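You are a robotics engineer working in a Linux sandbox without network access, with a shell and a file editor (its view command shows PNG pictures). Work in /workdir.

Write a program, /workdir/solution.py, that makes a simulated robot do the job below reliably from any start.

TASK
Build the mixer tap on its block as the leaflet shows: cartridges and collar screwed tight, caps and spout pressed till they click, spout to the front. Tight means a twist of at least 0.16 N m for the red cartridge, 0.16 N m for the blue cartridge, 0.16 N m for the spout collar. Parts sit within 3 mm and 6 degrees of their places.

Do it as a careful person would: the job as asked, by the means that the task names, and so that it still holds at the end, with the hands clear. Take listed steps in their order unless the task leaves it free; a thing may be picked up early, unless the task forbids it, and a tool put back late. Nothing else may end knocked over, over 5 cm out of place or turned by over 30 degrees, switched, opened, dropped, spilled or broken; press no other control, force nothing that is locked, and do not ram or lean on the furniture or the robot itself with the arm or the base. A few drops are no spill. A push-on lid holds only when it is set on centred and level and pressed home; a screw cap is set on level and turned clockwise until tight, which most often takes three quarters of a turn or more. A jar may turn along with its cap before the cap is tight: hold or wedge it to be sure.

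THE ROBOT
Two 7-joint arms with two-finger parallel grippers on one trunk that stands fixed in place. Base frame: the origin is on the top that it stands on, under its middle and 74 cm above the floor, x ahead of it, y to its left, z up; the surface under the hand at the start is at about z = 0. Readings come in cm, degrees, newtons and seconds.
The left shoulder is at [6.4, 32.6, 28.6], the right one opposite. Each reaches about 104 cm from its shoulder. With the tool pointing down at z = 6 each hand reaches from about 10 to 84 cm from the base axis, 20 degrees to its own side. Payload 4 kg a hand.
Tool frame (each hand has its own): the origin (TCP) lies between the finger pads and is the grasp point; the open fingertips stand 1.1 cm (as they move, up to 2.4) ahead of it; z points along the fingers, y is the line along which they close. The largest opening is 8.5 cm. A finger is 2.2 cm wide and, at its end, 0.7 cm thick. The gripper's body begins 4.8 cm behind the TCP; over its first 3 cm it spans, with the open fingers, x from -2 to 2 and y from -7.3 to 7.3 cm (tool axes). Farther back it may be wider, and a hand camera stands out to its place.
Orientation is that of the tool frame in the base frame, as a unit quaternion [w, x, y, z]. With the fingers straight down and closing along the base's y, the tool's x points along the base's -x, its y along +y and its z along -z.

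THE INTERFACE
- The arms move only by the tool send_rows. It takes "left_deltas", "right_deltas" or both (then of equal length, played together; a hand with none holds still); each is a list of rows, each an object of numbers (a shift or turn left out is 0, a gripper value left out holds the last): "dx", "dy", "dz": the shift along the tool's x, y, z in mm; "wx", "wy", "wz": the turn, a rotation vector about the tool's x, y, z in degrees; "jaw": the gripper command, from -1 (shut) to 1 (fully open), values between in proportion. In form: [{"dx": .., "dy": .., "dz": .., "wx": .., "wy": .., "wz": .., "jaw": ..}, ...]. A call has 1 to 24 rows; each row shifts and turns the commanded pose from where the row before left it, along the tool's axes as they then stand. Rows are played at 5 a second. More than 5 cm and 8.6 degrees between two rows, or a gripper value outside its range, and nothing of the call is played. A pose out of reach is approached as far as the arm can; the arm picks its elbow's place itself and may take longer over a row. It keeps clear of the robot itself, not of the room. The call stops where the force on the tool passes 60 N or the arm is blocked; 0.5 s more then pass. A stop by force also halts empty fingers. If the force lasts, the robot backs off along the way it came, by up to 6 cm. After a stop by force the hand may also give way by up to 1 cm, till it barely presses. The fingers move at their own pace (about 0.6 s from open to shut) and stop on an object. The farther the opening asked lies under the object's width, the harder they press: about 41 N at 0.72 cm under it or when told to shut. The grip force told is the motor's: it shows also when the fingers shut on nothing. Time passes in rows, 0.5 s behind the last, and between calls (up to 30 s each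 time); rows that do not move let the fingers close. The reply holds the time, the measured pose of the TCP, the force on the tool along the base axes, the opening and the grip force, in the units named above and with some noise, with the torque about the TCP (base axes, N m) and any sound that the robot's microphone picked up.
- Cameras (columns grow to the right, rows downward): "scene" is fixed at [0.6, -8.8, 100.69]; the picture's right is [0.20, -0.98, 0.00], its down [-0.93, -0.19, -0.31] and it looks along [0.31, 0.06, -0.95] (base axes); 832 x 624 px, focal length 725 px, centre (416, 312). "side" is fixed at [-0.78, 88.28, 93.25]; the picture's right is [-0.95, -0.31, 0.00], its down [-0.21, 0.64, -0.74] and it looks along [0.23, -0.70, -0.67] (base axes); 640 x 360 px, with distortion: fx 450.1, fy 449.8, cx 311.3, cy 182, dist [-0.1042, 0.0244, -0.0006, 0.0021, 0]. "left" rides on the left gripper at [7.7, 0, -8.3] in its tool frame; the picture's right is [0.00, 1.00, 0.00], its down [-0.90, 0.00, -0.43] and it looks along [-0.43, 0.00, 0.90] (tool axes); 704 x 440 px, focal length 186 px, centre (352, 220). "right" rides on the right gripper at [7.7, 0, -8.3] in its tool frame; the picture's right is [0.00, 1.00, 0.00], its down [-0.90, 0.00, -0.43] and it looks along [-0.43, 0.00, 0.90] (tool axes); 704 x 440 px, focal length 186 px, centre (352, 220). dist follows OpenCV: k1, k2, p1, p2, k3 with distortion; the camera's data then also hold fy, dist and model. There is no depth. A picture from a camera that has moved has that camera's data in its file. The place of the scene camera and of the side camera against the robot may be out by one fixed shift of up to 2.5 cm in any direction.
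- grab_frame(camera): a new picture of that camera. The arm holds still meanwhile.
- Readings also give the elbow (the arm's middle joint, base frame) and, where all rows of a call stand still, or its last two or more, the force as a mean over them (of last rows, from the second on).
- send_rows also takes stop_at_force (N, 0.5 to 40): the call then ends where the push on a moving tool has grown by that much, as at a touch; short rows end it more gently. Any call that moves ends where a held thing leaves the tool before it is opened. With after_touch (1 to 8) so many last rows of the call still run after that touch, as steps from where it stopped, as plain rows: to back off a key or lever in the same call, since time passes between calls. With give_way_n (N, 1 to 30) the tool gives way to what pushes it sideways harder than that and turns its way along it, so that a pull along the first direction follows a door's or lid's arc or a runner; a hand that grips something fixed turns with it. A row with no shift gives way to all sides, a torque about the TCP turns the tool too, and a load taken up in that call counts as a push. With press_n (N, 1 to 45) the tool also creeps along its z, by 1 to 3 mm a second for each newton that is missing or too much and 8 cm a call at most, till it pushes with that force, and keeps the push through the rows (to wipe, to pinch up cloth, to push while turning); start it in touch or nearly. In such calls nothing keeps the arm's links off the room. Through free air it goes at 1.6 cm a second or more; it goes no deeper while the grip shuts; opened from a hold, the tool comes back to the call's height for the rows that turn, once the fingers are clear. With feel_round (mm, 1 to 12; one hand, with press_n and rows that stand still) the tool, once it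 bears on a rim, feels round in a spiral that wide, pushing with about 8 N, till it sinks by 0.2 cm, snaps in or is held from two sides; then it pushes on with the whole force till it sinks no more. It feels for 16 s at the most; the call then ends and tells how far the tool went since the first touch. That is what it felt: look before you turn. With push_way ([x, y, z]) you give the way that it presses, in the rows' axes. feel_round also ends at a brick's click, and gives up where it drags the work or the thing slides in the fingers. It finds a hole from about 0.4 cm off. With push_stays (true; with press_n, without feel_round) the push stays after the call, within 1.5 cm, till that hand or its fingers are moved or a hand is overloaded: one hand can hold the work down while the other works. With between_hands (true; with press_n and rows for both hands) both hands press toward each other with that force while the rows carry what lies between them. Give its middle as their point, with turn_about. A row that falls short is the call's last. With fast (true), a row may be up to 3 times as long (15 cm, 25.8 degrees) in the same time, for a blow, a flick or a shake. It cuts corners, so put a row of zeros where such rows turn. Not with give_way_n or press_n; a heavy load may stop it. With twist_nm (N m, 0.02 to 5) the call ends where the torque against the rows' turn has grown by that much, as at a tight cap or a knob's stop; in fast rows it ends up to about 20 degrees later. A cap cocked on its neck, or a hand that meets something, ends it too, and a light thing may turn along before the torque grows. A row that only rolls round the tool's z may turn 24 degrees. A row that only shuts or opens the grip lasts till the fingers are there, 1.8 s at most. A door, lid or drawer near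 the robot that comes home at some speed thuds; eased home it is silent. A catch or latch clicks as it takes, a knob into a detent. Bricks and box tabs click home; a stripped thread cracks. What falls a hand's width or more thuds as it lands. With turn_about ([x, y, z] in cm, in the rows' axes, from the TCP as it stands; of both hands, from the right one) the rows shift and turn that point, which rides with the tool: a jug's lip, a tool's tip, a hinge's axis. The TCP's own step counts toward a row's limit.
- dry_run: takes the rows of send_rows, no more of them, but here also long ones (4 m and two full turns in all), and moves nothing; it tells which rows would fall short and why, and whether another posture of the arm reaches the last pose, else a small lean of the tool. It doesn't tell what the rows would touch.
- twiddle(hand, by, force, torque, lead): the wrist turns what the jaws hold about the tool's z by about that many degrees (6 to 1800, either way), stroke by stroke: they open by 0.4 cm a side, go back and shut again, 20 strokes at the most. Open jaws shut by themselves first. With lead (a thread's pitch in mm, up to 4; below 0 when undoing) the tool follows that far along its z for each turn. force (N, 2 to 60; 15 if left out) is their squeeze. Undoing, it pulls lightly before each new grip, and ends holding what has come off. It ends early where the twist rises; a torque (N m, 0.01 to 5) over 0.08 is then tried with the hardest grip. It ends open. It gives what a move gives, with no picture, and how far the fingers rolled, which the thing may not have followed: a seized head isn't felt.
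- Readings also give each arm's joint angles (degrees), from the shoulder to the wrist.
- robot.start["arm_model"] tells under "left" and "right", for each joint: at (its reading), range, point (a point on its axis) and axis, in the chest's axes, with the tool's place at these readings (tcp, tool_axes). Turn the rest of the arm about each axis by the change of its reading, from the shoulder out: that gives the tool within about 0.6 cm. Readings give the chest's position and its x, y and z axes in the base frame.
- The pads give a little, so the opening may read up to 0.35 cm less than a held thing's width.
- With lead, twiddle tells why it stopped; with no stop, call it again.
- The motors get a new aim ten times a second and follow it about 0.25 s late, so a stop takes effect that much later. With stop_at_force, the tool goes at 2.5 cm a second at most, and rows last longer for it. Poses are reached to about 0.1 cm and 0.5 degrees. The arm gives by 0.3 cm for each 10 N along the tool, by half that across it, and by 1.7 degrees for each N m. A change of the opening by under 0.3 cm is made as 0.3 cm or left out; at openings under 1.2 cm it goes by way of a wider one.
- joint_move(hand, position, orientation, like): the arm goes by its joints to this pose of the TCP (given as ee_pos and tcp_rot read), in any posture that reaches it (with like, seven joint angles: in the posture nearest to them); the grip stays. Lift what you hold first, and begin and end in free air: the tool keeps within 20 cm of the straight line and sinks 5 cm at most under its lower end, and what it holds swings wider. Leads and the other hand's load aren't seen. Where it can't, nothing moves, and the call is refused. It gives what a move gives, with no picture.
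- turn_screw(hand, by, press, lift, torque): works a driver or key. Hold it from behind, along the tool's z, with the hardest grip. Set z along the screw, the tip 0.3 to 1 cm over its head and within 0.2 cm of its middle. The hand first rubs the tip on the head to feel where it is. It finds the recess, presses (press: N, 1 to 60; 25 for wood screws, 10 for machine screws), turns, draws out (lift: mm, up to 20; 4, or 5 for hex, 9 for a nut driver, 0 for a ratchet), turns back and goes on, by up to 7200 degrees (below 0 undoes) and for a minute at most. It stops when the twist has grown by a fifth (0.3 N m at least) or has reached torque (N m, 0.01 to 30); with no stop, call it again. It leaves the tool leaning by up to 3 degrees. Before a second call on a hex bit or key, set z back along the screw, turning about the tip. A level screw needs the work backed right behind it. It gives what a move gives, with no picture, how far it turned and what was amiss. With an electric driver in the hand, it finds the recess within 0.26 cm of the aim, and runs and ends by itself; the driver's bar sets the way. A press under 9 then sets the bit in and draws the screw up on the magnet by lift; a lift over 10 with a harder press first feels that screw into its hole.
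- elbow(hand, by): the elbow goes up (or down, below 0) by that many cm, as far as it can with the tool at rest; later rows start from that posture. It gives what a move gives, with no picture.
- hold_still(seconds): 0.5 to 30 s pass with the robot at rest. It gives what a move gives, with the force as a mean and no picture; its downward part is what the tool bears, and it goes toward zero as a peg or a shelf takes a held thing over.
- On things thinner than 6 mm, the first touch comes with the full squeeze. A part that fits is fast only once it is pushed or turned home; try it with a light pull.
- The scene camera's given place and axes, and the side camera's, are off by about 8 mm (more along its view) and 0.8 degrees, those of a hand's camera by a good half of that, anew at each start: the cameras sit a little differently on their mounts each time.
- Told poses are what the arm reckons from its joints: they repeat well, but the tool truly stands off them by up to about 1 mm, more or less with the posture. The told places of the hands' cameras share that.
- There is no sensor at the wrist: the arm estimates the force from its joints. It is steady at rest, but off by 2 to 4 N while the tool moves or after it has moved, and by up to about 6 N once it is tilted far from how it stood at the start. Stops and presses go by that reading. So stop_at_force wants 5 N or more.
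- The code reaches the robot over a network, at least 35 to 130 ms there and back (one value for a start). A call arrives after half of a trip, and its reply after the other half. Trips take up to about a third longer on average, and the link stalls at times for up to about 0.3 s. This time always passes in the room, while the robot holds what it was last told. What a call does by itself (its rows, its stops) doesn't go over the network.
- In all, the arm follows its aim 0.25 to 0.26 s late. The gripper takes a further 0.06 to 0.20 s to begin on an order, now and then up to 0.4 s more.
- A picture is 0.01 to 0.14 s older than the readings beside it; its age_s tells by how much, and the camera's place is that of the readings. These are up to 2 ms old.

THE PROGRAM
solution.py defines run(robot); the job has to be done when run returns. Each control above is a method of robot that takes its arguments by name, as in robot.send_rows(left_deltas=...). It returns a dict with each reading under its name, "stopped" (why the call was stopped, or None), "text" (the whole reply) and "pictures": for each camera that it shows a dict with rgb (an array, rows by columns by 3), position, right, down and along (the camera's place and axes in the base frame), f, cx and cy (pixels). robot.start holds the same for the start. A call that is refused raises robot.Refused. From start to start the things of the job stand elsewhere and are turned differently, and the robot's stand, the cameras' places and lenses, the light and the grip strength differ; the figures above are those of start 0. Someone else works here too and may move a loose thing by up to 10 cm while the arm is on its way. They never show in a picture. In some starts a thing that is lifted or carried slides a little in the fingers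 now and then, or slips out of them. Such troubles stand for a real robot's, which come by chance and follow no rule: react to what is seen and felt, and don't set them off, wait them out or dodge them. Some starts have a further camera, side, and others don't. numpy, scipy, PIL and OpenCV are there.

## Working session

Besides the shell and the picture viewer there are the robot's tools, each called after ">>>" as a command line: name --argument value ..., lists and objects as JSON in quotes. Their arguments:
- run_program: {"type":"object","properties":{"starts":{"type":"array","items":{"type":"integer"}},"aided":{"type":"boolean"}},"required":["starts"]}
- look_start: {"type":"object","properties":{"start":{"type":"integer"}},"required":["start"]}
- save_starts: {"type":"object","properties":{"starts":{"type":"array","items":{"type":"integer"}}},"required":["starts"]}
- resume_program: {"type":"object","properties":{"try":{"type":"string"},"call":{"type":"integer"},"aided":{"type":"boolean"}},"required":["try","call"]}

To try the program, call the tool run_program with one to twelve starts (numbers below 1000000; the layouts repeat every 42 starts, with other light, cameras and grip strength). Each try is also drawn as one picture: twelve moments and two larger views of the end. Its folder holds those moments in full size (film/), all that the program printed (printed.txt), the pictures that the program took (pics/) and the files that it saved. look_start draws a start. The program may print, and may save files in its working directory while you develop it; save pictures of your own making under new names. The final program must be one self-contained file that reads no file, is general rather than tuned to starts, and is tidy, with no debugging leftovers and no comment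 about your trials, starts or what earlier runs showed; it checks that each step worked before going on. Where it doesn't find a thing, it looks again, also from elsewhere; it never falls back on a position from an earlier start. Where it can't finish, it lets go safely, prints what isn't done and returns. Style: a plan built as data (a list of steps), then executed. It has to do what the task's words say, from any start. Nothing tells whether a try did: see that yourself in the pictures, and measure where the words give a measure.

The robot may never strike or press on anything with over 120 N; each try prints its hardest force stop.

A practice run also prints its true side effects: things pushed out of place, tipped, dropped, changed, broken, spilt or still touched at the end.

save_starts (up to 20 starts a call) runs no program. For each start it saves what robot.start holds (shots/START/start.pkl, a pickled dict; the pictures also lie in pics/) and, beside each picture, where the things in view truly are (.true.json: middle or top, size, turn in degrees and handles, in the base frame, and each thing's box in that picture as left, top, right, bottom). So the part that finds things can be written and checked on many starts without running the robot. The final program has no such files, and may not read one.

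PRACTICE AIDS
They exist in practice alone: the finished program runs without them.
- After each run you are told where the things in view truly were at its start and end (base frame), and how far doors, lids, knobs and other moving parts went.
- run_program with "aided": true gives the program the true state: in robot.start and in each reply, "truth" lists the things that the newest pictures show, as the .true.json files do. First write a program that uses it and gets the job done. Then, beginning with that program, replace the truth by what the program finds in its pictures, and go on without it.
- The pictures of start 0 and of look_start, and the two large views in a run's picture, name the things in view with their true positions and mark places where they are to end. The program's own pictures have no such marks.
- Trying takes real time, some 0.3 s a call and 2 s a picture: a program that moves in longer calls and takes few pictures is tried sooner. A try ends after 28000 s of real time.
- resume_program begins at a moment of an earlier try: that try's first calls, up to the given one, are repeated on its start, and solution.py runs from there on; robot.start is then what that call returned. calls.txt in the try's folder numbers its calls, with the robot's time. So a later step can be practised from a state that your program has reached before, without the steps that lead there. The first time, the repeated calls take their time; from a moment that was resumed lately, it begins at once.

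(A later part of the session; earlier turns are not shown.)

```bash
cd /workdir && cat src/g_bench.py src/g_stock.py src/h_grip.py
```

```text
# ----------------------------------------------------------------------------------------------
# The bench: what is known of it, and safe ways to move and look over it
# ----------------------------------------------------------------------------------------------

CAMERA = np.array([7.7, 0.0, -8.3])
CEILING = 27.0


def unhindered(reply):
    if reply["stopped"]:
        raise Trouble(f"a move was stopped: {reply['stopped']}")


class Bench:
    def __init__(self, robot):
        self.link = Link(robot)
        self.arms = [Arm(self.link, side) for side in ("left", "right")]
        self.working, self.parts, self.extras, self.blots = [], [], [], []
        self.mats = self.block = self.leaflet = None
        self.dice = np.random.default_rng(0)

    @property
    def loose(self):
        return [part for part in self.parts if not part.held and not part.fitted]

    @property
    def surfaces(self):
        return [replace(MAT, frame=mat) for mat in self.mats] + placed(BODY[:2], self.block)

    def floor(self, place):
        return max([0.0] + [slab.high for slab in self.surfaces if slab.distance(at_height(place, slab.high - 0.01)) < 0])

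    def solids(self, arm=None, but=None):
        """Everything that is in an arm's way. Another arm that works counts as being at its rest."""
        solids = fixtures(middle_of(self.mats), self.arms) + self.surfaces[:2] + placed(BODY, self.block) + [self.leaflet] + self.extras
        solids += [piece for part in self.parts if part is not but and not part.held for piece in part.pieces]
        for other in self.arms:
            if arm and other is not arm:
                solids += arm_pieces(other, other.posture(self.resting_pose(other)) if other in self.working else other.angles)
        return solids

    def crowd(self):
        """The space in which a loose part may stand without having been seen there."""
        return [Slab(np.add(MAT.half, 11), 0.0, 6.5, mat) for mat in self.mats]

    def hand(self, arm):
        balls = hand_balls(arm.opening)
        return np.vstack([balls, load_balls(placed(arm.load.kind.pieces, arm.hold))]) if arm.load else balls

    def by_distance(self, place):
        return sorted(self.working, key=lambda arm: norm((arm.shoulder - place)[:2]))

    # Moving

    def go(self, arm, goal):
        """Takes the tool to a pose while the other arm rests."""
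        for other in self.working:
            if other is not arm:
                self.rest(other)
        self.travel(arm, goal)

    def crossing(self, arm, start, angles, goal):
        """The lowest poses above a start and a goal between which a move by the joints is clear, or None."""
        hand, solids, ways = self.hand(arm), self.solids(arm) + self.crowd(), []
        for height in np.arange(min(start.p[2], goal.p[2]), CEILING + 1, 1.5):
            up, over = (Pose(at_height(pose.p, max(height, pose.p[2])), pose.R) for pose in (start, goal))
            first, last = angles if up.p[2] <= start.p[2] + 0.2 else arm.posture(up), arm.posture(over)
            if first is not None and last is not None:
                ways.append((gaps(sweep(arm, first, last, hand), solids).min(), up, over))
                if ways[-1][0] > 1.8:
                    break
        gap, up, over = max(ways, key=lambda way: way[0], default=(0, None, None))
        return (up, over, goal) if gap > 0.7 else None

    def route(self, arm, goal):
        """One crossing to the goal, or else two, with the arm drawn in between them."""
        direct = self.crossing(arm, arm.aim, arm.angles, goal)
        if direct:
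            return [direct]
        here, there = (bearing(pose.p - arm.shoulder) for pose in (arm.aim, goal))
        for via in (self.resting_pose(arm, away) for away in (there, here, (here + there) / 2)):
            legs = [self.crossing(arm, arm.aim, arm.angles, via), self.crossing(arm, via, arm.posture(via), goal)]
            if all(legs):
                return legs
        raise NoWay("there is no clear way")

    def travel(self, arm, goal):
        """Takes the tool to a pose in free air: straight up as far as needed, across by the joints, straight down."""
        if arm.posture(goal) is None:
            raise NoWay("the place is out of reach")
        for up, over, end in self.route(arm, goal):
            if up.p[2] > arm.aim.p[2] + 0.2:
                unhindered(arm.glide(up))
            unhindered(arm.swing_to(over))
            if over.p[2] > end.p[2]:
                unhindered(arm.glide(end, 2.0))

    def resting_pose(self, arm, away=None):
        away = np.sign(arm.shoulder[1]) * 55 if away is None else away
        return Pose(at_height(arm.shoulder + 32 * heading(away), 24), tool_axes(away + 180))

    def rest(self, arm):
        goal = self.resting_pose(arm)
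        if norm(arm.pose.p - goal.p) > 3:
            self.travel(arm, goal)

    def creep(self, arm, merit, toward=None):
        """Moves by the joints in short clear hops for as long as the merit of the posture grows."""
        hand = self.hand(arm)
        solids = self.solids(arm)
        for _ in range(15):
            start = arm.angles
            room = min(gaps(arm_balls(arm, start, hand), solids).min() - 0.3, 1.5)
            hops = self.dice.uniform(-18, 18, (300, 7))
            if toward is not None:
                ahead = (toward - start) * min(1, 70 / np.abs(toward - start).max())
                hops = np.vstack([ahead, ahead + 0.7 * hops, 0.5 * ahead + hops, hops])
            ends = [start + hop for hop in hops if (np.abs(start + hop) < arm.LIMITS).all() and start[3] + hop[3] > 30]
            ends = sorted((end for end in ends if merit(end) > merit(start) + 2), key=merit, reverse=True)
            for end in ends:
                tool = arm.skeleton(end)[2]
                if 18 < tool.p[2] < 42 and gaps(sweep(arm, start, end, hand), solids).min() > room:
                    unhindered(arm.swing_to(tool, end))
                    break
            else:
                return

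    def make_ready(self):
        """Brings each arm that has room to work to its rest; one that stands too near the wall only gets out of the way."""
        station = middle_of(self.mats)
        for arm in self.arms:
            if station.inverse()(arm.shoulder)[0] < -10:
                goal = arm.posture(self.resting_pose(arm))
                self.creep(arm, lambda angles: -norm((angles - goal) * [1, 1, 1, 1, 1, 1, 0.5]) if norm(angles - goal) > 25 else 0, goal)
                self.rest(arm)
                arm.jaws(NARROW)
                self.working.append(arm)
            else:
                def out_of_the_way(angles):
                    ahead, aside, _ = station.inverse()(arm_balls(arm, angles, hand_balls(WIDEST)[:9])[:, :3]).T
                    return -norm(np.maximum(56 - aside * np.sign(arm.shoulder[1]), 0)) - norm(np.maximum(ahead - 22, 0))
                self.creep(arm, out_of_the_way)

    # Looking

    def vantages(self, arm, eye, target, pitches, roll):
        """Clear poses of the tool from which the camera, at this place or little above it, shows the target."""
        hand, solids = self.hand(arm), self.solids(arm) + self.crowd()
        options = []
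        for rise, (rank, pitch), yaw in itertools.product((0, 2, 4, 7, 10, 14), enumerate(pitches), range(0, 360, 20)):
            axes = tool_axes(yaw, pitch)
            pose = Pose(eye + rise * UP - axes @ CAMERA, axes)
            x, y, z = pose.inverse()(target) - CAMERA
            angles = arm.posture(pose) if pose.p[2] < CEILING and -0.4 < x / z < 0.25 and abs(y) < z else None
            if angles is not None:
                options.append((rise + rank + abs(angles[6] - roll) / 30, pose, angles))
        for _, pose, angles in sorted(options, key=lambda option: option[0]):
            column = np.vstack([carried(hand, pose.shifted(rise * UP)) for rise in np.arange(0, max(20 - pose.p[2], 1), 4)])
            if gaps(np.vstack([column, arm_balls(arm, angles, hand)]), solids).min() > 1.9:
                yield pose

    def look_from(self, arms, eye, target=None, pitches=(0, -15, 15, -30), roll=None):
        """The views, one or none, that the first able arm takes from about this place."""
        target = at_height(eye, 0) if target is None else target
        for arm in arms:
            for pose in itertools.islice(self.vantages(arm, eye, target, pitches, arm.angles[6] if roll is None else roll), 3):
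                with suppress(NoWay):
                    self.go(arm, pose)
                    return [arm.look()]
        return []

    def find_station(self):
        views = [View(self.link.call("grab_frame", camera="scene")["pictures"]["scene"])] + [arm.look() for arm in self.arms]
        _, self.mats = find_mats(views)
        _, self.block = find_block(views, self.mats)
        self.leaflet = leaflet(middle_of(self.mats) @ offset(16), 27)
        self.extras = [Slab((21, 16), 0.0, high, mat) for mat, high in zip(self.mats, (7.5, 19.0))] + [Slab((15, 5), 0.0, 7.5, self.block)]

    def gauge(self, arm):
        """Views the sockets from all sides, to learn how this hand's camera sits and where this arm finds the block."""
        views = self.look_from([arm], at_height(self.block.p, 27), pitches=(15, 0, -15), roll=-130)
        self.block = seek_block(views, self.block, 4, 10)
        self.block = max((self.block, self.block @ level((0, 0), 180)), key=lambda block: label_score(block, views))
        for along, height, roll in ((-7, 19, -130), (4, 21, -45), (7, 19, 45), (-4, 22, 130)):
            eye = self.block([along, 0, height])
            outward = unit(at_height(eye - arm.shoulder, 0))
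            views += self.look_from([arm], eye + 6 * turn(UP, -roll) @ outward, pitches=(0, -12), roll=roll)
        arm.mount, self.block = calibrate(views, self.block)
        arm.block = self.block


# ----------------------------------------------------------------------------------------------
# Keeping track of the parts
# ----------------------------------------------------------------------------------------------

def around(place, reach):
    return lambda points: norm((points - place)[..., :2]) < reach


def floors_about(bench, place):
    return sorted({bench.floor(place + 3.2 * heading(a)) for a in range(0, 360, 45)})


def backdrop(bench, but=None):
    """The known things that show in a picture or hide something in it."""
    return [solid for solid in bench.solids(but=but) if isinstance(solid, Tube)] + placed([BODY[1], *LABELS], bench.block) + [bench.leaflet]


def seen_again(bench, part, views):
    """The part as these views show it, at or right beside its last place."""
    views = best_views(views, part.middle)
    if not views:
        return replace(part, merit=0.0)
    screens = near(backdrop(bench, but=part), part.middle, 12)
    shifts = grid(0.6, 0.1)
    scores = scan(part.kind.pieces, views, part.pose.p[None], part.pose.R[None], shifts, screens)[0]
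    return max(settle(part.kind, part.pose.shifted(shifts[scores.argmax()]), views, screens, floors_about(bench, part.middle)),
               key=lambda found: found.merit, default=replace(part, merit=0.0))


def take_stock(bench, views, region, doubted=lambda points: False):
    """Brings the loose parts in a region up to date. Those at a doubted place are identified afresh."""
    for view, slab in itertools.product(views, bench.surfaces[:3]):
        view.discount(slab)
    for part in bench.loose:
        if part.kind is not SPOUT and region(part.middle) and best_views(views, part.middle):
            again = None if doubted(part.middle) else seen_again(bench, part, views)
            bench.parts.remove(part)
            if again and again.merit > SURE:
                bench.parts.append(again)
    wanted = [kind for kind in KINDS.values() if kind is not SPOUT
              for _ in range(kind.count - sum(part.kind is kind and (part.fitted or part.held or bool(region(part.middle))) for part in bench.parts))]
    bench.parts += find_parts(views, wanted, backdrop(bench), region, lambda place: floors_about(bench, place))
    bench.blots = unexplained(views, backdrop(bench), region) + [place for place in bench.blots if not region(place)]


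def find_spout(bench, views):
    """The spout stands in a holder near a corner of a mat."""
    options = []
    for mat, half in itertools.product(bench.mats, (0, 180)):
        foot = (mat @ level((0, 0), half))(HOLDER_PLACE)
        close = sorted(views, key=lambda view: norm(view.eye - foot))[:5]
        turns, shifts = np.array([mat.R @ turn(UP, spin) for spin in range(0, 360, 15)]), grid(0.8, 0.15)
        scores = scan(SPOUT.pieces + [HOLDER], close, np.tile(foot, (len(turns), 1)), turns, shifts, spacing=0.3)
        k, cell = np.unravel_index(scores.argmax(), scores.shape)
        pose = refine(SPOUT.pieces + [HOLDER], Pose(foot + shifts[cell], turns[k]), close, (0.3, 0.3, 0, 0, 0, 6), spacing=0.25)
        options.append(Part(SPOUT, pose, agreement(SPOUT.pieces + [HOLDER], pose, close)))
    return max(options, key=lambda part: part.merit)


def view_mats(bench, spread=1.0, height=22):
    return [[view for x, y in ((-11, -7), (0, -7), (11, -7), (11, 7), (0, 7), (-11, 7))
             for view in bench.look_from(bench.by_distance(mat.p), mat([spread * x, spread * y, height]))] for mat in bench.mats]


def by_the_mats(bench, reach):
    return lambda points: np.min([slab.distance(points) for slab in bench.surfaces[:2]], axis=0) < reach


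def survey(bench):
    """Finds the mats exactly, then the spout, and then the other parts."""
    views = view_mats(bench)
    bench.mats = [refine([MAT], mat, close, (1, 1, 0, 0, 0, 2), reaches=(12, 8, 5, 3, 2, 1.5), spacing=0.3) for mat, close in zip(bench.mats, views)]
    bench.leaflet = leaflet(find_leaflet(views[0] + views[1], middle_of(bench.mats)), 21.6)
    spout = find_spout(bench, views[0] + views[1])
    if spout.merit < 0.2:
        raise Trouble("the spout does not show")
    bench.parts, bench.extras = [spout], placed([HOLDER], spout.pose)
    take_stock(bench, views[0] + views[1], by_the_mats(bench, 9))


def ring_of_views(bench, place, radius, height, angles):
    arms = bench.by_distance(place)
    outward = bearing(place - arms[0].shoulder)
    return [view for a in angles for view in bench.look_from(arms, at_height(place + radius * heading(outward + a), height), place)]


def inspect(bench, place):
    """Looks closely at what lies at a place and round it."""
    views = ring_of_views(bench, at_height(place, 2), 6.5, 16.5, (-100, 0, 100))
    take_stock(bench, views, around(place, 9), around(place, 2.5))


def look_around(bench, place):
    views = [view for a in (45, 135, 225, 315) for view in bench.look_from(bench.by_distance(place), at_height(place + 10 * heading(a), 22))]
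    take_stock(bench, views, around(place, 16))


def leads(bench, kind):
    """Places at which a part of this kind may lie. When they run out it looks again, from elsewhere and more widely."""
    for wider in range(4):
        if wider:
            take_stock(bench, sum(view_mats(bench, 0.6 + 0.45 * wider, 19 + 2 * wider), []), by_the_mats(bench, 8 + 6 * wider))
        unsure = [part.middle for part in bench.loose if part.merit < SURE]
        for other in [None, *unsure, *bench.blots[:3]]:
            if other is not None:
                inspect(bench, other)
            for _ in range(4):
                known = [part for part in bench.loose if part.kind is kind]
                if known:
                    yield max(known, key=lambda part: part.merit).middle


def locate(bench, kind):
    """A loose part of this kind, seen closely just now."""
    if kind is SPOUT:
        spout = next(part for part in bench.loose if part.kind is SPOUT)
        views = ring_of_views(bench, spout.pose(9 * UP), 9, 26, (-100, 0, 100))
        spout.pose = refine(SPOUT.pieces + [HOLDER], spout.pose, views, (0.3, 0.3, 0, 0, 0, 3))
        return spout
    for place in leads(bench, kind):
        inspect(bench, place)
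        found = [part for part in bench.loose if part.kind is kind and around(place, 3)(part.middle)]
        if found:
            return max(found, key=lambda part: part.merit)
        look_around(bench, place)
    raise Trouble(f"no {kind.name} is to be seen")


# ----------------------------------------------------------------------------------------------
# Choosing a grip
# ----------------------------------------------------------------------------------------------

@dataclass
class Grip:
    arm: Arm
    tool: Pose            # where the tool stands when the fingers shut
    hold: Pose            # the part's pose in the tool's frame
    opening: float        # with which they come
    way: np.ndarray       # from there to where the hand waits above the part
    cost: float


def ways_to_hold(kind, pitches, for_fitting):
    """Poses of the tool in a part's own frame, each with a cost. For fitting, the fingers leave the part's foot free."""
    low, high = kind.band
    tip = tip_reach(kind.width)
    line = np.linspace(low, high, 21)[:, None] * UP
    asides = (0, -0.35, 0.35, -0.65, 0.65) if kind.round else (0,)
    for pitch, aside, deeper in itertools.product(pitches, asides, (0, -0.2, 0.15, 0.35, 0.7, -0.45)):
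        axes = tool_axes(0, pitch)
        depth = (high - low) / 2 * abs(np.cos(np.radians(pitch))) + deeper
        tool = Pose((low + high) / 2 * UP - axes @ [aside, 0, tip - depth], axes)
        x, _, z = tool.inverse()(line).T
        touched = np.mean((np.abs(x) < 1.0) & (z < tip)) * (high - low)
        too_low = low - tool([[-1.1, 0, tip], [1.1, 0, tip]])[:, 2].min()
        if touched > 0.36 and not (for_fitting and too_low > 0.12):
            yield 2 * (1 - touched / (high - low)) + abs(aside) + abs(pitch) / 30 + 0.3 * abs(deeper), tool


def near(solids, place, reach):
    return [solid for solid in solids if solid.distance(place) < reach]


def is_ground(solid):
    return isinstance(solid, Slab) and solid.high <= MAT.high and solid.frame.axis[2] > 0.99


def hand_gaps(tools, balls, solids, shift=(0, 0, 0)):
    """The least gap between the hand and the solids, for each pose of the tool."""
    points = balls[:, :3] @ np.array([tool.R.T for tool in tools]) + (np.array([tool.p for tool in tools]) + shift)[:, None]
    return np.min([(solid.distance(points) - balls[:, 3]).min(-1) for solid in solids], axis=0)


def grip_options(part, pitches, for_fitting):
    """Poses of the tool on a part, the cheapest first. Those that hold it alike share a number."""
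    kind, axis, frames = part.kind, part.pose.axis, [part.pose]
    if kind.round and part.tilt > 3:
        frames = [Pose(part.pose.p, turn(UP, bearing(axis)) @ turn(Y, part.tilt))]
    if kind.reversible and part.tilt > 60:
        frames.append(frames[0] @ Pose(kind.height * UP, turn(X, 180)))
    options = []
    for number, (cost, tool) in enumerate(ways_to_hold(kind, pitches, for_fitting)):
        for frame, spin in itertools.product(frames, kind.spins):
            hold = (level((0, 0), spin) @ tool).inverse()
            pose = frame @ hold.inverse()
            if abs(pose.R[2, 1]) < 0.55 and pose.axis[2] < -0.25:
                options.append((cost + 1 + pose.axis[2] + 3 * abs(pose.R[2, 1]), pose, hold, (number, 0 if kind.round else spin)))
    return sorted(options, key=lambda option: option[0])


def choose_grip(bench, arm, part, pitches, for_fitting, suits):
    """The best grip that is clear of everything else and gives a hold that suits, or None."""
    kind, options, verdicts = part.kind, grip_options(part, pitches, for_fitting), {}
    solids = bench.solids(arm, but=part)
    ground = [replace(solid, half=np.add(solid.half, 0.08)) for solid in solids if is_ground(solid)]
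    others = near([solid for solid in solids if not is_ground(solid)], part.middle, 30)
    best, clear_by = (np.inf, None), max(3.5, kind.height - kind.band[0] + 1.8)
    for start in range(0, len(options), 360):
        costs, tools, holds, numbers = zip(*options[start:start + 360])
        if costs[0] > best[0]:
            break
        postures = [arm.posture(tool) if verdicts.get(number, True) else None for tool, number in zip(tools, numbers)]
        able = np.array([angles is not None for angles in postures]) & (hand_gaps(tools, hand_balls(kind.width), ground) > 0.12)
        for margin, slanted in itertools.product((1.3, 0.7), (False, True)):
            ways = clear_by * np.array([-tool.axis if slanted else UP for tool in tools])
            balls = hand_balls(kind.width + margin)
            keep, room = np.flatnonzero(able & (hand_gaps(tools, balls, ground) > 0.12)), np.full(len(tools), np.inf)
            for shifts in (0 * ways, 0.3 * ways, 0.6 * ways, ways, ways + 4 * UP, ways + 9 * UP):
                if len(keep):
                    room[keep] = np.minimum(room[keep], hand_gaps([tools[k] for k in keep], balls, others, shifts[keep]))
                    keep = keep[room[keep] > 0.15]
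            for k in keep:
                roll = postures[k][6]
                cost = costs[k] + 1.3 - margin + 0.05 * slanted + 1.5 * max(0, 1 - room[k]) + abs(roll) / 400 + abs(roll - arm.angles[6]) / 1000
                if cost < best[0] and numbers[k] not in verdicts:
                    verdicts[numbers[k]] = bool(suits(holds[k]))
                if (cost < best[0] and verdicts[numbers[k]] and all(arm.posture(tools[k].shifted(ways[k] + rise * UP)) is not None for rise in (0, 10))
                        and gaps(arm_balls(arm, postures[k], balls[:9]), solids).min() > 0.3):
                    best = cost, Grip(arm, tools[k], holds[k], kind.width + margin, ways[k], cost)
    return best[1]
```

```bash
cd /workdir && cat src/i_handle.py src/j_fit.py src/k_plan.py
```

```text
# ----------------------------------------------------------------------------------------------
# Taking parts up and setting them down
# ----------------------------------------------------------------------------------------------

def take(bench, part, grip):
    arm, kind = grip.arm, part.kind
    bench.go(arm, grip.tool.shifted(grip.way))
    arm.jaws(grip.opening)
    if kind is not SPOUT:
        shift, clear = sighted(kind, part.pose, arm.look(), near(backdrop(bench, but=part), part.middle, 12))
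        if clear < 0.15 or norm(shift) > 0.35:
            raise Trouble(f"the {kind.name} is not where it was seen")
        grip.tool, part.pose = grip.tool.shifted(0.5 * shift), part.pose.shifted(0.5 * shift)
    if arm.glide(grip.tool, 0.5, stop_at_force=8)["stopped"]:
        raise Trouble(f"the fingers met something beside the {kind.name}")
    arm.jaws(kind.width - kind.squeeze)
    if not arm.gripping or abs(arm.opening - kind.width) > 0.4:
        arm.jaws(grip.opening)
        raise Trouble(f"the fingers did not shut on the {kind.name}")
    arm.load, part.held = part, True
    arm.hold = grip.hold.shifted((arm.pose.inverse()(grip.tool.p)) * [1, 0, 1])
    unhindered(arm.nudge(max(norm(grip.way), 4.5) * unit(grip.way if kind is not SPOUT else UP), 1.0))
    if not arm.gripping:
        raise Trouble(f"the {kind.name} has slipped")


def sighted(kind, pose, view, screens):
    """By how much a view shows a part shifted on the level, and how clearly it shows it there."""
    shifts = grid(0.7, 0.07)
    shift = shifts[scan(kind.pieces, [view], pose.p[None], pose.R[None], shifts, screens, 0.15)[0].argmax()]
    found = refine(kind.pieces, pose.shifted(shift), [view], (0.2, 0.2, 0, 0, 0, 0), screens, (1.5, 1, 1))
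    return found.p - pose.p, agreement(kind.pieces, found, [view], screens)


def let_go(arm, pose):
    """Opens the fingers a little and draws them up and off the part, which ends in this pose."""
    part = arm.load
    arm.aim = arm.pose
    arm.jaws(part.kind.width + 0.8)
    arm.load, part.held, part.pose = None, False, pose
    unhindered(arm.nudge(max(4.0, part.kind.height - part.kind.band[0] + 2.0) * UP, 1.5))
    arm.jaws(NARROW)
    return part


def spare_places(bench, takers, but=None):
    """Free places from which one of these arms can take a part straight from above, the best first."""
    station = middle_of(bench.mats)
    half = norm(bench.mats[0].p - station.p) + MAT.half[1]
    places = station([[x, y, 0] for x in np.arange(-24, 14, 2.0) for y in np.arange(-half, half, 2.0)])
    room = np.min([solid.distance(places + 1.5 * UP) for solid in bench.solids(but=but) if not is_ground(solid)]
                  + [norm(places - blot) - 2 for blot in bench.blots], axis=0)
    edge = np.min([np.abs(replace(slab, low=-50, high=50).distance(places)) for slab in bench.surfaces[:2]], axis=0)
    reach = np.min([np.abs(norm((places - arm.shoulder)[:, :2]) - 45) for arm in takers], axis=0)
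    order = np.argsort(reach / 8 - np.minimum(room, 9))
    return [at_height(places[k], bench.floor(places[k])) for k in order if room[k] > 5 and edge[k] > 3.2 and reach[k] < 19]


def landing(bench, arm, part, hold, places, standing):
    """The pose of the tool in which a part so held is set down to stand or to lie at one of the places, or None."""
    kind, solids = part.kind, bench.solids(arm, but=part)
    upright = np.degrees(np.arctan2(hold.axis[0], -hold.axis[2]))
    balls = hand_balls(kind.width + 0.8)
    for lean in range(0, kind.lean + 1, 10) if standing else (90,):
        pitch = upright - (np.clip(upright, -lean, lean) if standing else np.copysign(lean, upright))
        turns = [tool_axes(yaw, pitch) for yaw in range(0, 360, 20)]
        rise = underside(kind, turns[0] @ hold.R) + 0.05
        tools = [Pose(rise * UP - R @ hold(kind.height / 2 * UP), R) for R in turns]
        if (carried(balls, tools[0]) @ [0, 0, 1, -1]).min() < 0.1 or abs(pitch) > 72:
            continue
        for place in places[:60:3]:
            room = np.min([hand_gaps(tools, balls, [solid for solid in near(solids, place, 40) if not is_ground(solid)], place + z * UP) for z in (0, 4, 9)], axis=0)
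            for k in np.argsort(-np.minimum(room, 4), kind="stable"):
                tool = tools[k].shifted(place)
                postures = [arm.posture(tool.shifted(z * UP)) for z in (0, 6, 14)]
                if (room[k] > 1.5 and all(angles is not None for angles in postures) and hand_gaps([tool], balls, solids)[0] > 0.05
                        and gaps(arm_balls(arm, postures[0], balls[:9]), solids).min() > 0.3):
                    return tool


def set_down(bench, arm, takers):
    """Stands the part in the hand on a spare place, or else lays it there."""
    part, places = arm.load, spare_places(bench, takers)
    tool = landing(bench, arm, part, arm.hold, places, True) or landing(bench, arm, part, arm.hold, places, False)
    if tool is None:
        raise NoWay(f"there is no place for the {part.kind.name}")
    bench.go(arm, tool.shifted(2.0 * UP))
    arm.feel_down(2.05, 0.3, 6)
    pose = tool @ arm.hold
    middle = pose(part.kind.height / 2 * UP)
    let_go(arm, Pose(at_height(middle, bench.floor(middle)), swing(pose.axis, UP) @ pose.R) if pose.axis[2] > 0.5 else pose)
    part.merit = max(part.merit, 2 * SURE)


def best_grip(bench, part, pitches, for_fitting, suits):
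    """A grip by the nearest arm that has a good one."""
    grips = []
    for arm in bench.by_distance(part.middle):
        grips += filter(None, [choose_grip(bench, arm, part, pitches, for_fitting, lambda hold: suits(arm, hold))])
        if grips and grips[-1].cost < 1.8:
            break
    return min(grips, key=lambda grip: grip.cost, default=None)


def rearrange(bench, part, takers):
    """Moves a part that lies or stands badly to a spare place, upright if it can; else moves a neighbour away."""
    places = spare_places(bench, takers, part)
    for each in sorted(bench.loose, key=lambda other: norm(other.middle - part.middle))[:4]:
        pitches = [pitch for pitch in range(-170, 181, 10) if abs(abs(pitch) - each.tilt) < 46]
        for standing in (True, False)[:0 if each.kind is SPOUT else 1 if each.tilt < 60 else 2]:
            grip = best_grip(bench, each, pitches, False, lambda arm, hold: landing(bench, arm, each, hold, places, standing))
            if grip:
                take(bench, each, grip)
                return set_down(bench, grip.arm, takers)
    raise Trouble(f"there is no way to take the {part.kind.name}")


def fetch(bench, step):
    """Returns the arm that has taken the step's part so that it can fit it."""
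    straight = next(ways_to_hold(step.kind, (0,), True))[1].inverse()
    takers = [arm for arm in bench.working if seats(bench, arm, step, straight)] or bench.working
    for _ in range(6):
        part = locate(bench, step.kind)
        grip = part.tilt < 3 and best_grip(bench, part, step.pitches, True, lambda arm, hold: seats(bench, arm, step, hold))
        if grip:
            take(bench, part, grip)
            return grip.arm
        rearrange(bench, part, takers)
    raise Trouble(f"the {step.kind.name} can't be taken as it has to be")


# ----------------------------------------------------------------------------------------------
# Fitting parts
# ----------------------------------------------------------------------------------------------

LEAD, TIGHT = 1.5, 0.35     # the threads' pitch in mm, and the twist in N m that they are given


@dataclass
class Step:
    part: str
    socket: str
    fit: callable
    enter: float          # the height of the part's foot as it first meets what it goes into or onto
    home: float           # and when it is in place
    spins: tuple = ANY    # the turns against the block in which it may end
    pitches: tuple = (0,)

    @property
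    def kind(self):
        return KINDS[self.part]

    def place(self, arm, spin, z):
        return arm.block @ Pose(at_height(SOCKETS[self.socket], z), turn(UP, spin))

    def deepest(self, hold):
        """How low the part's foot can be brought before the fingertips would meet the socket's rim."""
        tips = hold.inverse()([[x, 0, tip_reach(self.kind.width)] for x in (-1.1, 1.1)])[:, 2].min()
        return max(self.home, SOCKETS[self.socket][2] + 0.1 - tips) if self.kind.width < 3.4 else self.home


def seats(bench, arm, step, hold):
    """The turns in which the arm has room to fit a part so held. For a thread: the turns of a whole stroke, in order."""
    low, balls, rim = step.deepest(hold), hand_balls(step.kind.width + 2), arm.block(SOCKETS[step.socket])
    solids = [solid for solid in bench.solids(arm) if isinstance(solid, Slab) or not around(rim, 3)(solid.frame.p)]
    tools = [step.place(arm, spin, low) @ hold.inverse() for spin in step.spins]
    found = []
    for spin, tool, room in zip(step.spins, tools, hand_gaps(tools, balls, near(solids, rim, 40))):
        angles = arm.posture(tool)
        if (room > 0.3 and angles is not None and arm.posture(tool.shifted((step.enter - low + 7) * UP)) is not None
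                and gaps(arm_balls(arm, angles, balls[:9]), solids).min() > 1):
            found.append((angles[6], spin, room))
    if step.fit is not screw_on:
        return [spin for roll, spin, room in sorted(found, key=lambda seat: abs(seat[0] - arm.angles[6]) / 90 + abs(seat[0]) / 120 - min(seat[2], 2))]
    found.sort()
    strokes = [found[k:k + count] for count in range(16, 5, -1) for k in range(len(found) - count + 1)
               if found[k + count - 1][0] - found[k][0] < 10 * count - 5]
    return [spin for _, spin, _ in min(strokes, key=lambda stroke: abs(stroke[0][0] + stroke[-1][0]) - 400 * len(stroke), default=[])]


def check_hold(arm, view):
    """Finds how the part truly sits between the fingers."""
    kind, pose, (x, y, z) = arm.load.kind, view.tool @ arm.hold, view.tool.R.T
    shifts = np.outer(np.arange(-1.2, 1.21, 0.04), x)
    shift = shifts[scan(kind.pieces, [view], pose.p[None], pose.R[None], shifts, spacing=0.15)[0].argmax()]
    found = refine(kind.pieces, pose.shifted(shift), [view], [[*0.15 * x, 0, 0, 0], [*0.03 * y, 0, 0, 0], [0, 0, 0, *y]])
    if norm(found.p - pose.p) > 0.25:
        raise Trouble(f"the {kind.name} has slid in the fingers")
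    arm.hold = Pose(view.tool.inverse()(found.p), arm.hold.R)


def check_socket(bench, arm, step, view):
    """Follows the block, which may have crept under the work on it."""
    rim = offset(*arm.block(SOCKETS[step.socket]))
    stack = [part for part in bench.parts if part.fitted and around(rim.p, 1)(part.pose.p) and part.pose(part.kind.height * UP)[2] > rim.p[2] + 0.3]
    if not stack:
        screens = placed(arm.load.kind.pieces, view.tool @ arm.hold)
        found = refine([RINGS[step.socket]], rim, [view], (0.2, 0.2, 0, 0, 0, 0), screens, spacing=0.1)
        arm.block = arm.block.shifted(found.p - rim.p)


def line_up(bench, arm, step):
    """Brings the part to just over its place, and returns the turns that suit it."""
    spins = seats(bench, arm, step, arm.hold)
    if not spins:
        raise NoWay(f"there is no room to fit the {step.part}")
    bench.go(arm, step.place(arm, spins[0], step.enter + 3) @ arm.hold.inverse())
    view = arm.look()
    check_hold(arm, view)
    check_socket(bench, arm, step, view)
    unhindered(arm.glide(step.place(arm, spins[0], step.enter + 1.0) @ arm.hold.inverse(), 1.0))
    unhindered(arm.home_in(step.place(arm, spins[0], step.enter + 0.35) @ arm.hold.inverse()))
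    return spins


def foot(arm):
    return (arm.pose @ arm.hold).p[2]


def lower_to(arm, z, slack, step=0.2):
    """Lowers the part till its foot is within the slack of this height; feels for the way where it is held up."""
    arm.feel_down(foot(arm) - z, step)
    if foot(arm) > z + slack:
        arm.press(8, 2, feel_round=3)
        arm.feel_down(max(foot(arm) - z, 0.05), step)
    if foot(arm) > z + slack:
        raise Trouble(f"the {arm.load.kind.name} does not go into its place")


def leave(arm, step, spin):
    let_go(arm, step.place(arm, spin, step.home)).fitted = True


def press_top(bench, arm, step, top, force):
    """Presses on the fitted part with the fingertips; returns how far above the given height they end, and whether it clicked."""
    arm.jaws(1.2)
    rim = arm.block(SOCKETS[step.socket])
    tip = tip_reach(1.2) * arm.aim.axis
    unhindered(arm.glide(Pose(at_height(rim, top + 2) + tip_reach(1.2) * UP, swing(arm.aim.axis, -UP) @ arm.aim.R), 2.0))
    arm.feel_down(2.4, 0.3)
    clicked = arm.press(force)
    excess = arm.pose.p[2] - tip_reach(1.2) - top
    unhindered(arm.nudge(4 * UP, 2.0))
    arm.jaws(NARROW)
    return excess, clicked


def drop_in(bench, arm, step):
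    spin = line_up(bench, arm, step)[0]
    low = step.deepest(arm.hold)
    lower_to(arm, low, 0.15)
    arm.home_in(step.place(arm, spin, low) @ arm.hold.inverse())
    leave(arm, step, spin)
    bench.look_from([arm], arm.block(SOCKETS[step.socket]) + 11 * UP, pitches=(0, -15, -30))


def press_in(bench, arm, step):
    spin = line_up(bench, arm, step)[0]
    low = step.deepest(arm.hold)
    lower_to(arm, low, 0.6)
    leave(arm, step, spin)
    press_top(bench, arm, step, SOCKETS[step.socket][2], 40)


def slip_on(bench, arm, step):
    spin = line_up(bench, arm, step)[0]
    lower_to(arm, step.home - 0.05, 0.3, 0.3)
    leave(arm, step, spin)
    press_top(bench, arm, step, step.home + step.kind.height, 10)


def click_on(bench, arm, step):
    spin = line_up(bench, arm, step)[0]
    arm.feel_down(foot(arm) - step.home + 0.1)
    for force in (10, 20):
        arm.press(force)
    leave(arm, step, spin)
    press_top(bench, arm, step, step.home + step.kind.height, 40)


def click_in(bench, arm, step):
    spin = line_up(bench, arm, step)[0]
    lower_to(arm, step.home, 1.4, 0.3)
    for force in (15, 25, 35, 45):
        if arm.press(force):
            break
    leave(arm, step, spin)


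def screw_on(bench, arm, step):
    spins = line_up(bench, arm, step)
    lower_to(arm, step.home, 0.65)
    start, stroke = arm.aim, 10 * (len(spins) - 1)
    for count in range(1800 // stroke):
        reply = arm.finish(arm.link.call("twiddle", hand=arm.side, by=stroke, torque=TIGHT, lead=LEAD), None)
        if "torque asked" in reply["text"]:
            break
        arm.roll(-stroke)
        arm.glide(Pose(at_height(start.p, arm.aim.p[2]), start.R))
    leave(arm, step, 0)
    press_top(bench, arm, step, step.home + max(piece.high for piece in step.kind.pieces if piece.radius > 1), 8)


# ----------------------------------------------------------------------------------------------
# The plan
# ----------------------------------------------------------------------------------------------

SQUARE, FRONT, LEANING = (0, 90, 180, 270), (-90,), (0, 10, -10, 20, -20)
PLAN = [
    Step("inlet filter", "red", drop_in, 7.2, 4.0, pitches=LEANING),
    Step("inlet filter", "blue", drop_in, 7.2, 4.0, pitches=LEANING),
    Step("valve seal", "red", drop_in, 7.2, 5.2, pitches=LEANING),
    Step("valve seal", "blue", drop_in, 7.2, 5.2, pitches=LEANING),
    Step("red cartridge", "red", screw_on, 7.2, 6.35),
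    Step("blue cartridge", "blue", screw_on, 7.2, 6.35),
    Step("chrome shroud", "red", slip_on, 12.2, 4.0),
    Step("chrome shroud", "blue", slip_on, 12.2, 4.0),
    Step("cross handle", "red", slip_on, 12.2, 9.6, SQUARE),
    Step("cross handle", "blue", slip_on, 12.2, 9.6, SQUARE),
    Step("red index cap", "red", click_on, 12.2, 11.4),
    Step("blue index cap", "blue", click_on, 12.2, 11.4),
    Step("spout seal", "spout", drop_in, 6.6, 4.0, pitches=LEANING),
    Step("spout bush", "spout", press_in, 6.6, 5.0),
    Step("spout collar", "spout", screw_on, 6.6, 5.2),
    Step("spout", "spout", click_in, 7.1, 4.0, FRONT),
]


def free_hands(bench):
    """After a mishap: sets down what is still held, and looks for what has been lost."""
    for arm in bench.working:
        arm.aim = arm.pose
        part, place = arm.load, arm.pose.p
        if part and arm.gripping:
            unhindered(arm.nudge(max(15 - place[2], 3) * UP, 1.5))
            set_down(bench, arm, bench.working)
        elif part or arm.opening > NARROW + 0.3:
            arm.load = None
            arm.nudge(max(14 - place[2], 1) * UP, 1.5)
            arm.jaws(NARROW)
            if part:
                bench.parts.remove(part)
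                look_around(bench, place)


def carry_out(bench, step):
    for tries_left in reversed(range(8)):
        try:
            free_hands(bench)
            return step.fit(bench, fetch(bench, step), step)
        except Trouble as trouble:
            print(f"{step.part}, {step.socket} socket: {trouble}")
            if not tries_left:
                raise


def run(robot):
    bench, to_do = Bench(robot), list(PLAN)
    try:
        bench.find_station()
        bench.make_ready()
        for arm in bench.working:
            bench.gauge(arm)
        survey(bench)
        while to_do:
            carry_out(bench, to_do[0])
            to_do.pop(0)
    except Trouble as trouble:
        print(f"Stopped: {trouble}. Not done:", "; ".join(f"{step.part} ({step.socket} socket)" for step in to_do))
        with suppress(Trouble):
            free_hands(bench)
    for arm in bench.working:
        with suppress(Trouble):
            bench.rest(arm)
```

```bash
cd /workdir && cat dev/spy.py dev/oracle.py dev/logger.py dev/mk.sh dev/s.sh dev/f.sh dev/keep.sh dev/off.sh
```

```text
# ---- development only: logs against the truth ----
def _truth(): return next((v['truth'] for v in reversed(VIEWS) if v['truth']),None) or []
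def _tnear(name,p,r=2.5):
    for v in reversed(VIEWS[-8:]):
        c=[t for t in v['truth'] or [] if (t['name']==name or name=='spout' and 'swan' in t['name']) and norm((np.array(t['centre'])-p)[:2])<r]
        if c: return min(c,key=lambda t:norm(np.array(t['centre'])-p))
def _ts(t): return t and f"{t['centre']} tilt {t['tilt']} yaw {t['yaw']} z {t['foot_top_z']}"
def _wrap(name,before=None,after=None):
    f=globals()[name]
    def g(*a,**k):
        old=TAG[0]; x=before and before(*a,**k); t=time.process_time()
        try: r=f(*a,**k)
        except Trouble as e:
            if not hasattr(e,'logged'): log('TROUBLE in',name,':',e); e.logged=1
            raise
        finally: TAG[0]=old
        if after: after(r,x,time.process_time()-t,*a,**k)
        return r
    globals()[name]=g
def _tag(s): TAG[0]=s
def _stock(r,x,dt,bench,views,region,*a):
    T={}
    for v in VIEWS[-len(views):]:
        for t in v['truth'] or []:
            if t['name'] in KINDS: T[t['name'],tuple(np.round(np.array(t['centre'])/2))]=t
    P=[p for p in bench.loose if region(p.middle) and p.kind is not SPOUT]; out=[]
    for t in T.values():
        c=[p for p in P if p.kind.name==t['name'] and norm(p.middle-t['centre'])<1.2]
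        if c:
            p=c[0]; P.remove(p); e=norm(p.middle-t['centre']); tt=min(t['tilt'],180-t['tilt']) if p.kind.reversible else t['tilt']
            out.append(f"{t['name'].split()[-1][:3]}{'*'*(t['tilt']>3)}{p.merit:.1f}"+(f" OFF(e{e:.2f} tilt {p.tilt:.0f}/{tt})" if e>.22 or abs(p.tilt-tt)>6 else ''))
        elif region(np.array(t['centre'])) and not any(q.fitted and q.kind.name==t['name'] and norm(q.middle-t['centre'])<2 for q in bench.parts): out.append(f"MISS({t['name']} t{t['tilt']})")
    log('stock',VIEWS[-1]['n'],f'{dt:.0f}s',*out,*[f'EXTRA({p.kind.name} {p.merit:.1f} {p.middle.round(0)})' for p in P if T],'blots',len(bench.blots))
    pickle.dump(dict(mats=[(m.p,m.R) for m in bench.mats],block=(bench.block.p,bench.block.R),mounts={a.side:(a.mount.p,a.mount.R) for a in bench.working},spout=(bench.extras[0].frame.p,bench.extras[0].frame.R)),open('info.pkl','wb'))
_wrap('take_stock',None,_stock)
_wrap('survey',lambda b:_tag('survey'),lambda r,x,dt,b:log('SURVEYED spout',b.parts[0].pose.p,round(b.parts[0].merit,2),round(bearing(b.parts[0].pose.R[:,0])-bearing(b.mats[1].R[:,0])),f'{dt:.0f}s'))
_wrap('inspect',lambda b,p:_tag(f'inspect {p[0]:.1f} {p[1]:.1f}'))
_wrap('look_around',lambda b,p:(_tag(f'around {p[0]:.1f} {p[1]:.1f}'),log('LOOK AROUND',p)))
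_wrap('view_mats',lambda b,*a:(_tag('survey'),a and log('RESURVEY',a)))
_wrap('carry_out',lambda b,s:log('STEP',s.part,s.socket,'t',LINK[0].readings['t'],'cpu',round(time.process_time())))
_wrap('take',lambda b,p,g:(_tag('take '+p.kind.name),log('take',p.kind.name,g.arm.side,p.middle,'tilt',round(p.tilt),'tool',round(angle_between(g.tool.axis,-UP)),'hold',g.hold.p,'cost',round(g.cost,1),'| true',_ts(_tnear(p.kind.name,p.middle)))))
_wrap('sighted',None,lambda r,x,dt,k,*a:log('  sighted',r[0][:2],round(r[1],2)))
_wrap('rearrange',lambda b,p,t:log('REARRANGE',p.kind.name))
_wrap('set_down',lambda b,a,t:log('SET DOWN',a.load.kind.name))
_wrap('line_up',lambda b,a,s:_tag('over '+s.part),lambda r,x,dt,b,a,s:log('  lined up; spins',len(r)))
def _hold0(a,v):
    t=_tnear(a.load.kind.name,(v.tool@a.hold)(a.load.kind.height/2*UP),7)
    return a.hold,t and (v.tool.inverse()(t['centre'])-a.hold(a.load.kind.height/2*UP),t['tilt'])
_wrap('check_hold',lambda a,v:(_hold0(a,v),log('  true in hand',_hold0(a,v)[1]))[0],lambda r,x,dt,a,v:log('  in hand',a.hold.p-x[0].p,'agree',round(agreement(a.load.kind.pieces,v.tool@a.hold,[v]),2)))
_wrap('check_socket',lambda b,a,s,v:a.block.p,lambda r,x,dt,b,a,s,v:norm(a.block.p-x)>.04 and log('  socket',(a.block.p-x)[:2]))
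_wrap('lower_to',None,lambda r,x,dt,a,*k:log('  lowered to',round(foot(a),2),'asked',round(k[0],2)))
_wrap('press_top',None,lambda r,x,dt,*a:log('  pressed top',round(r[0],2),r[1]))
def _after_fit(r,x,dt,b,a,s):
    TAG[0]='after '+s.part; a.look(); log('  FITTED',s.part,_ts(_tnear(s.part,a.block(SOCKETS[s.socket]),7 if s.part=='spout' else 2.5)),'socket',a.block(SOCKETS[s.socket])[:2])
for _f in {s.fit.__name__ for s in PLAN}: _wrap(_f,lambda b,a,s:_tag('fit '+s.part),_after_fit)
for _s in PLAN: _s.fit=globals()[_s.fit.__name__]
for _f in ('fetch','locate','free_hands'): _wrap(_f)
_run=run
def run(robot):
    json.dump(robot.start.get('truth'),open('truth.json','w'))
    try: _run(robot)
    except BaseException:
        import traceback; log('CRASH',traceback.format_exc()); raise
    log('END t',LINK[0].readings['t'],'cpu',round(time.process_time()))

def take_stock(bench,views,region,doubted=None):
    T=[]
    for v in reversed(VIEWS[-len(views):] if views else []):
        for t in v['truth'] or []:
            if t['name'] in KINDS and not any(u['name']==t['name'] and (KINDS[t['name']].count==1 or norm(np.subtract(u['centre'],t['centre']))<11 and u not in v['truth'] or u['centre']==t['centre']) for u in T): T.append(t)
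    bench.parts=[p for p in bench.parts if p.held or p.fitted or p.kind is SPOUT or not(region(p.middle) and best_views(views,p.middle))]
    for t in T:
        c=np.array(t['centre']); k=KINDS[t['name']]
        if not region(c) or any(norm((bench.block(s)-c)[:2])<1.5 for s in SOCKETS.values()) or any(p.kind is k and norm(p.middle-c)<1 for p in bench.parts): continue
        if t['tilt']<3 or k.reversible and t['tilt']>177: bench.parts.append(Part(k,Pose(at_height(c,t['foot_top_z'][0]),turn(UP,t['yaw'])),2))
        else:
            Rs=np.array([turn(heading(a),t['tilt'])@turn(UP,s) for a in range(0,360,12 if k.round else 30) for s in ((0,) if k.round else range(0,90,15))])
            V=best_views(views,c); S=near(backdrop(bench),c,12); sc=scan(k.pieces,V,c-Rs[:,:,2]*k.height/2,Rs,grid(.2,.1),S).max(1)
            F=[p for j in np.argsort(-sc)[:3] for p in settle(k,Pose(c-Rs[j][:,2]*k.height/2,Rs[j]),V,S,floors_about(bench,c))] if V else []
            if F: bench.parts.append(max(F,key=lambda p:p.merit))
_sg=sighted
def sighted(kind,pose,view,screens):
    s,c=_sg(kind,pose,view,screens); ok=any(t['name']==kind.name and norm(pose(kind.height/2*UP)-t['centre'])<.5 for t in VIEWS[-1]['truth'])
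    if ok!=(c>.15 and norm(s)<.35): log('  SIGHT WRONG',s,c,ok)
    return (s*(norm(s)<.2),max(c,.16)) if ok else (s,0)

import time, json, pickle, os
np.set_printoptions(precision=2,suppress=True,linewidth=200)
_log=open('log.txt','w')
def log(*a): print(*a,file=_log,flush=True)
_call=Link.call; _n=[0]; VIEWS=[]; TAG=['']; LINK=[None]
def _logged(s,control,**k):
    LINK[0]=s; t=time.time()
    try: r=_call(s,control,**k)
    except Trouble as e:
        _n[0]+=1; log(_n[0],'REFUSED',str(e)[:300]); raise
    _n[0]+=1
    h=k.get('hand') or k.get('camera') or ('left' if 'left_deltas' in k else 'right')
    if control=='grab_frame':
        p=r['pictures'][h]; d={a:v for a,v in p.items() if a!='rgb'}; d['cam']=h; d['tag']=TAG[0]; d['n']=_n[0]; d['truth']=r.get('truth')
        d['file']=sorted((f for f in os.listdir('pics') if f.endswith(h+'.png')),key=lambda f:int(f.split('_')[0]))[-1]
        if h in('left','right'):
            L=s.readings; d['tool']=(np.array(L[h+'_ee_pos']),Rotation.from_quat(np.roll(L[h+'_tcp_rot'],-1)).as_matrix()); d['opening']=L[h+'_opening']
        VIEWS.append(d); pickle.dump(VIEWS,open('views.pkl','wb')); log(_n[0],'pic',TAG[0],d['file'])
    elif control=='dry_run': log(_n[0],'dry',r['text'][:200].replace('\n',' | '))
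    else:
        extra=[l for l in r['text'].split('\n') if not l.startswith(('t:','left_','right_','chest','stops so far','hardest press','stopped')) and 'allow a turn' not in l]
        o={a:v for a,v in k.items() if a not in('hand','left_deltas','right_deltas','position','orientation','like')}
        log(_n[0],h[0],control[:5],o or '','t',r['t'],r[h+'_ee_pos'],'F',r[h+'_contact_force'],'Tz',r[h+'_torque'][2],'o',r[h+'_opening'],round(r[h+'_grasp_force']),*(['q',np.round(r[h+'_joint angles']).astype(int)] if control=='joint_move' else []),(r['stopped'] or '').replace('; the commanded pose is now the measured one',''),*extra)
    return r
Link.call=_logged
def base_calls(n): _n[0]=n
cd /workdir; cat src/*.py dev/logger.py "$@" > solution.py; python3 -c "import ast;ast.parse(open('solution.py').read())"
# summary of a run's log: lines without a call number, plus stops and sounds
cd /workdir; for r in "$@"; do echo "== $r"; grep -v "^[0-9]* pic" runs/$r/log.txt | grep "^[^0-9]\|heard\|REFUSED" | cut -c1-${W:-260}; done
# f.sh run from to from2 n
sed -n "/$2/,/$3/p" /workdir/runs/$1/log.txt | sed -n "/$4/,\$p" | grep -v " pic " | sed 's/ (right hand)//;s/ (left hand)//;s/the force on the tool changed.*got/TOUCH/;s/send_ //;s/, .push_way.: \[[^]]*\]//;s/stopped in row//;s/ Tz [-0-9.]*//;s/ t [0-9.]*//;s/stop_at_force/saf/;s/ q \[.*\]//;s/(the readings.*stop)//' | cut -c1-${W:-170} | head -$5; echo
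cd /workdir; for r in "$@"; do mkdir -p data/$r; cp -l runs/$r/pics/*t.png runs/$r/pics/*scene.png data/$r/ 2>/dev/null; done; du -sh data
cd /workdir; (python3 dev/offline.py $1 > /tmp/a.txt 2>&1 & python3 dev/offline.py $2 > /tmp/b.txt 2>&1; wait; cat /tmp/a.txt /tmp/b.txt | grep -v "~^\|^^\|\^\^" | cut -c1-500 | tail -45)
```

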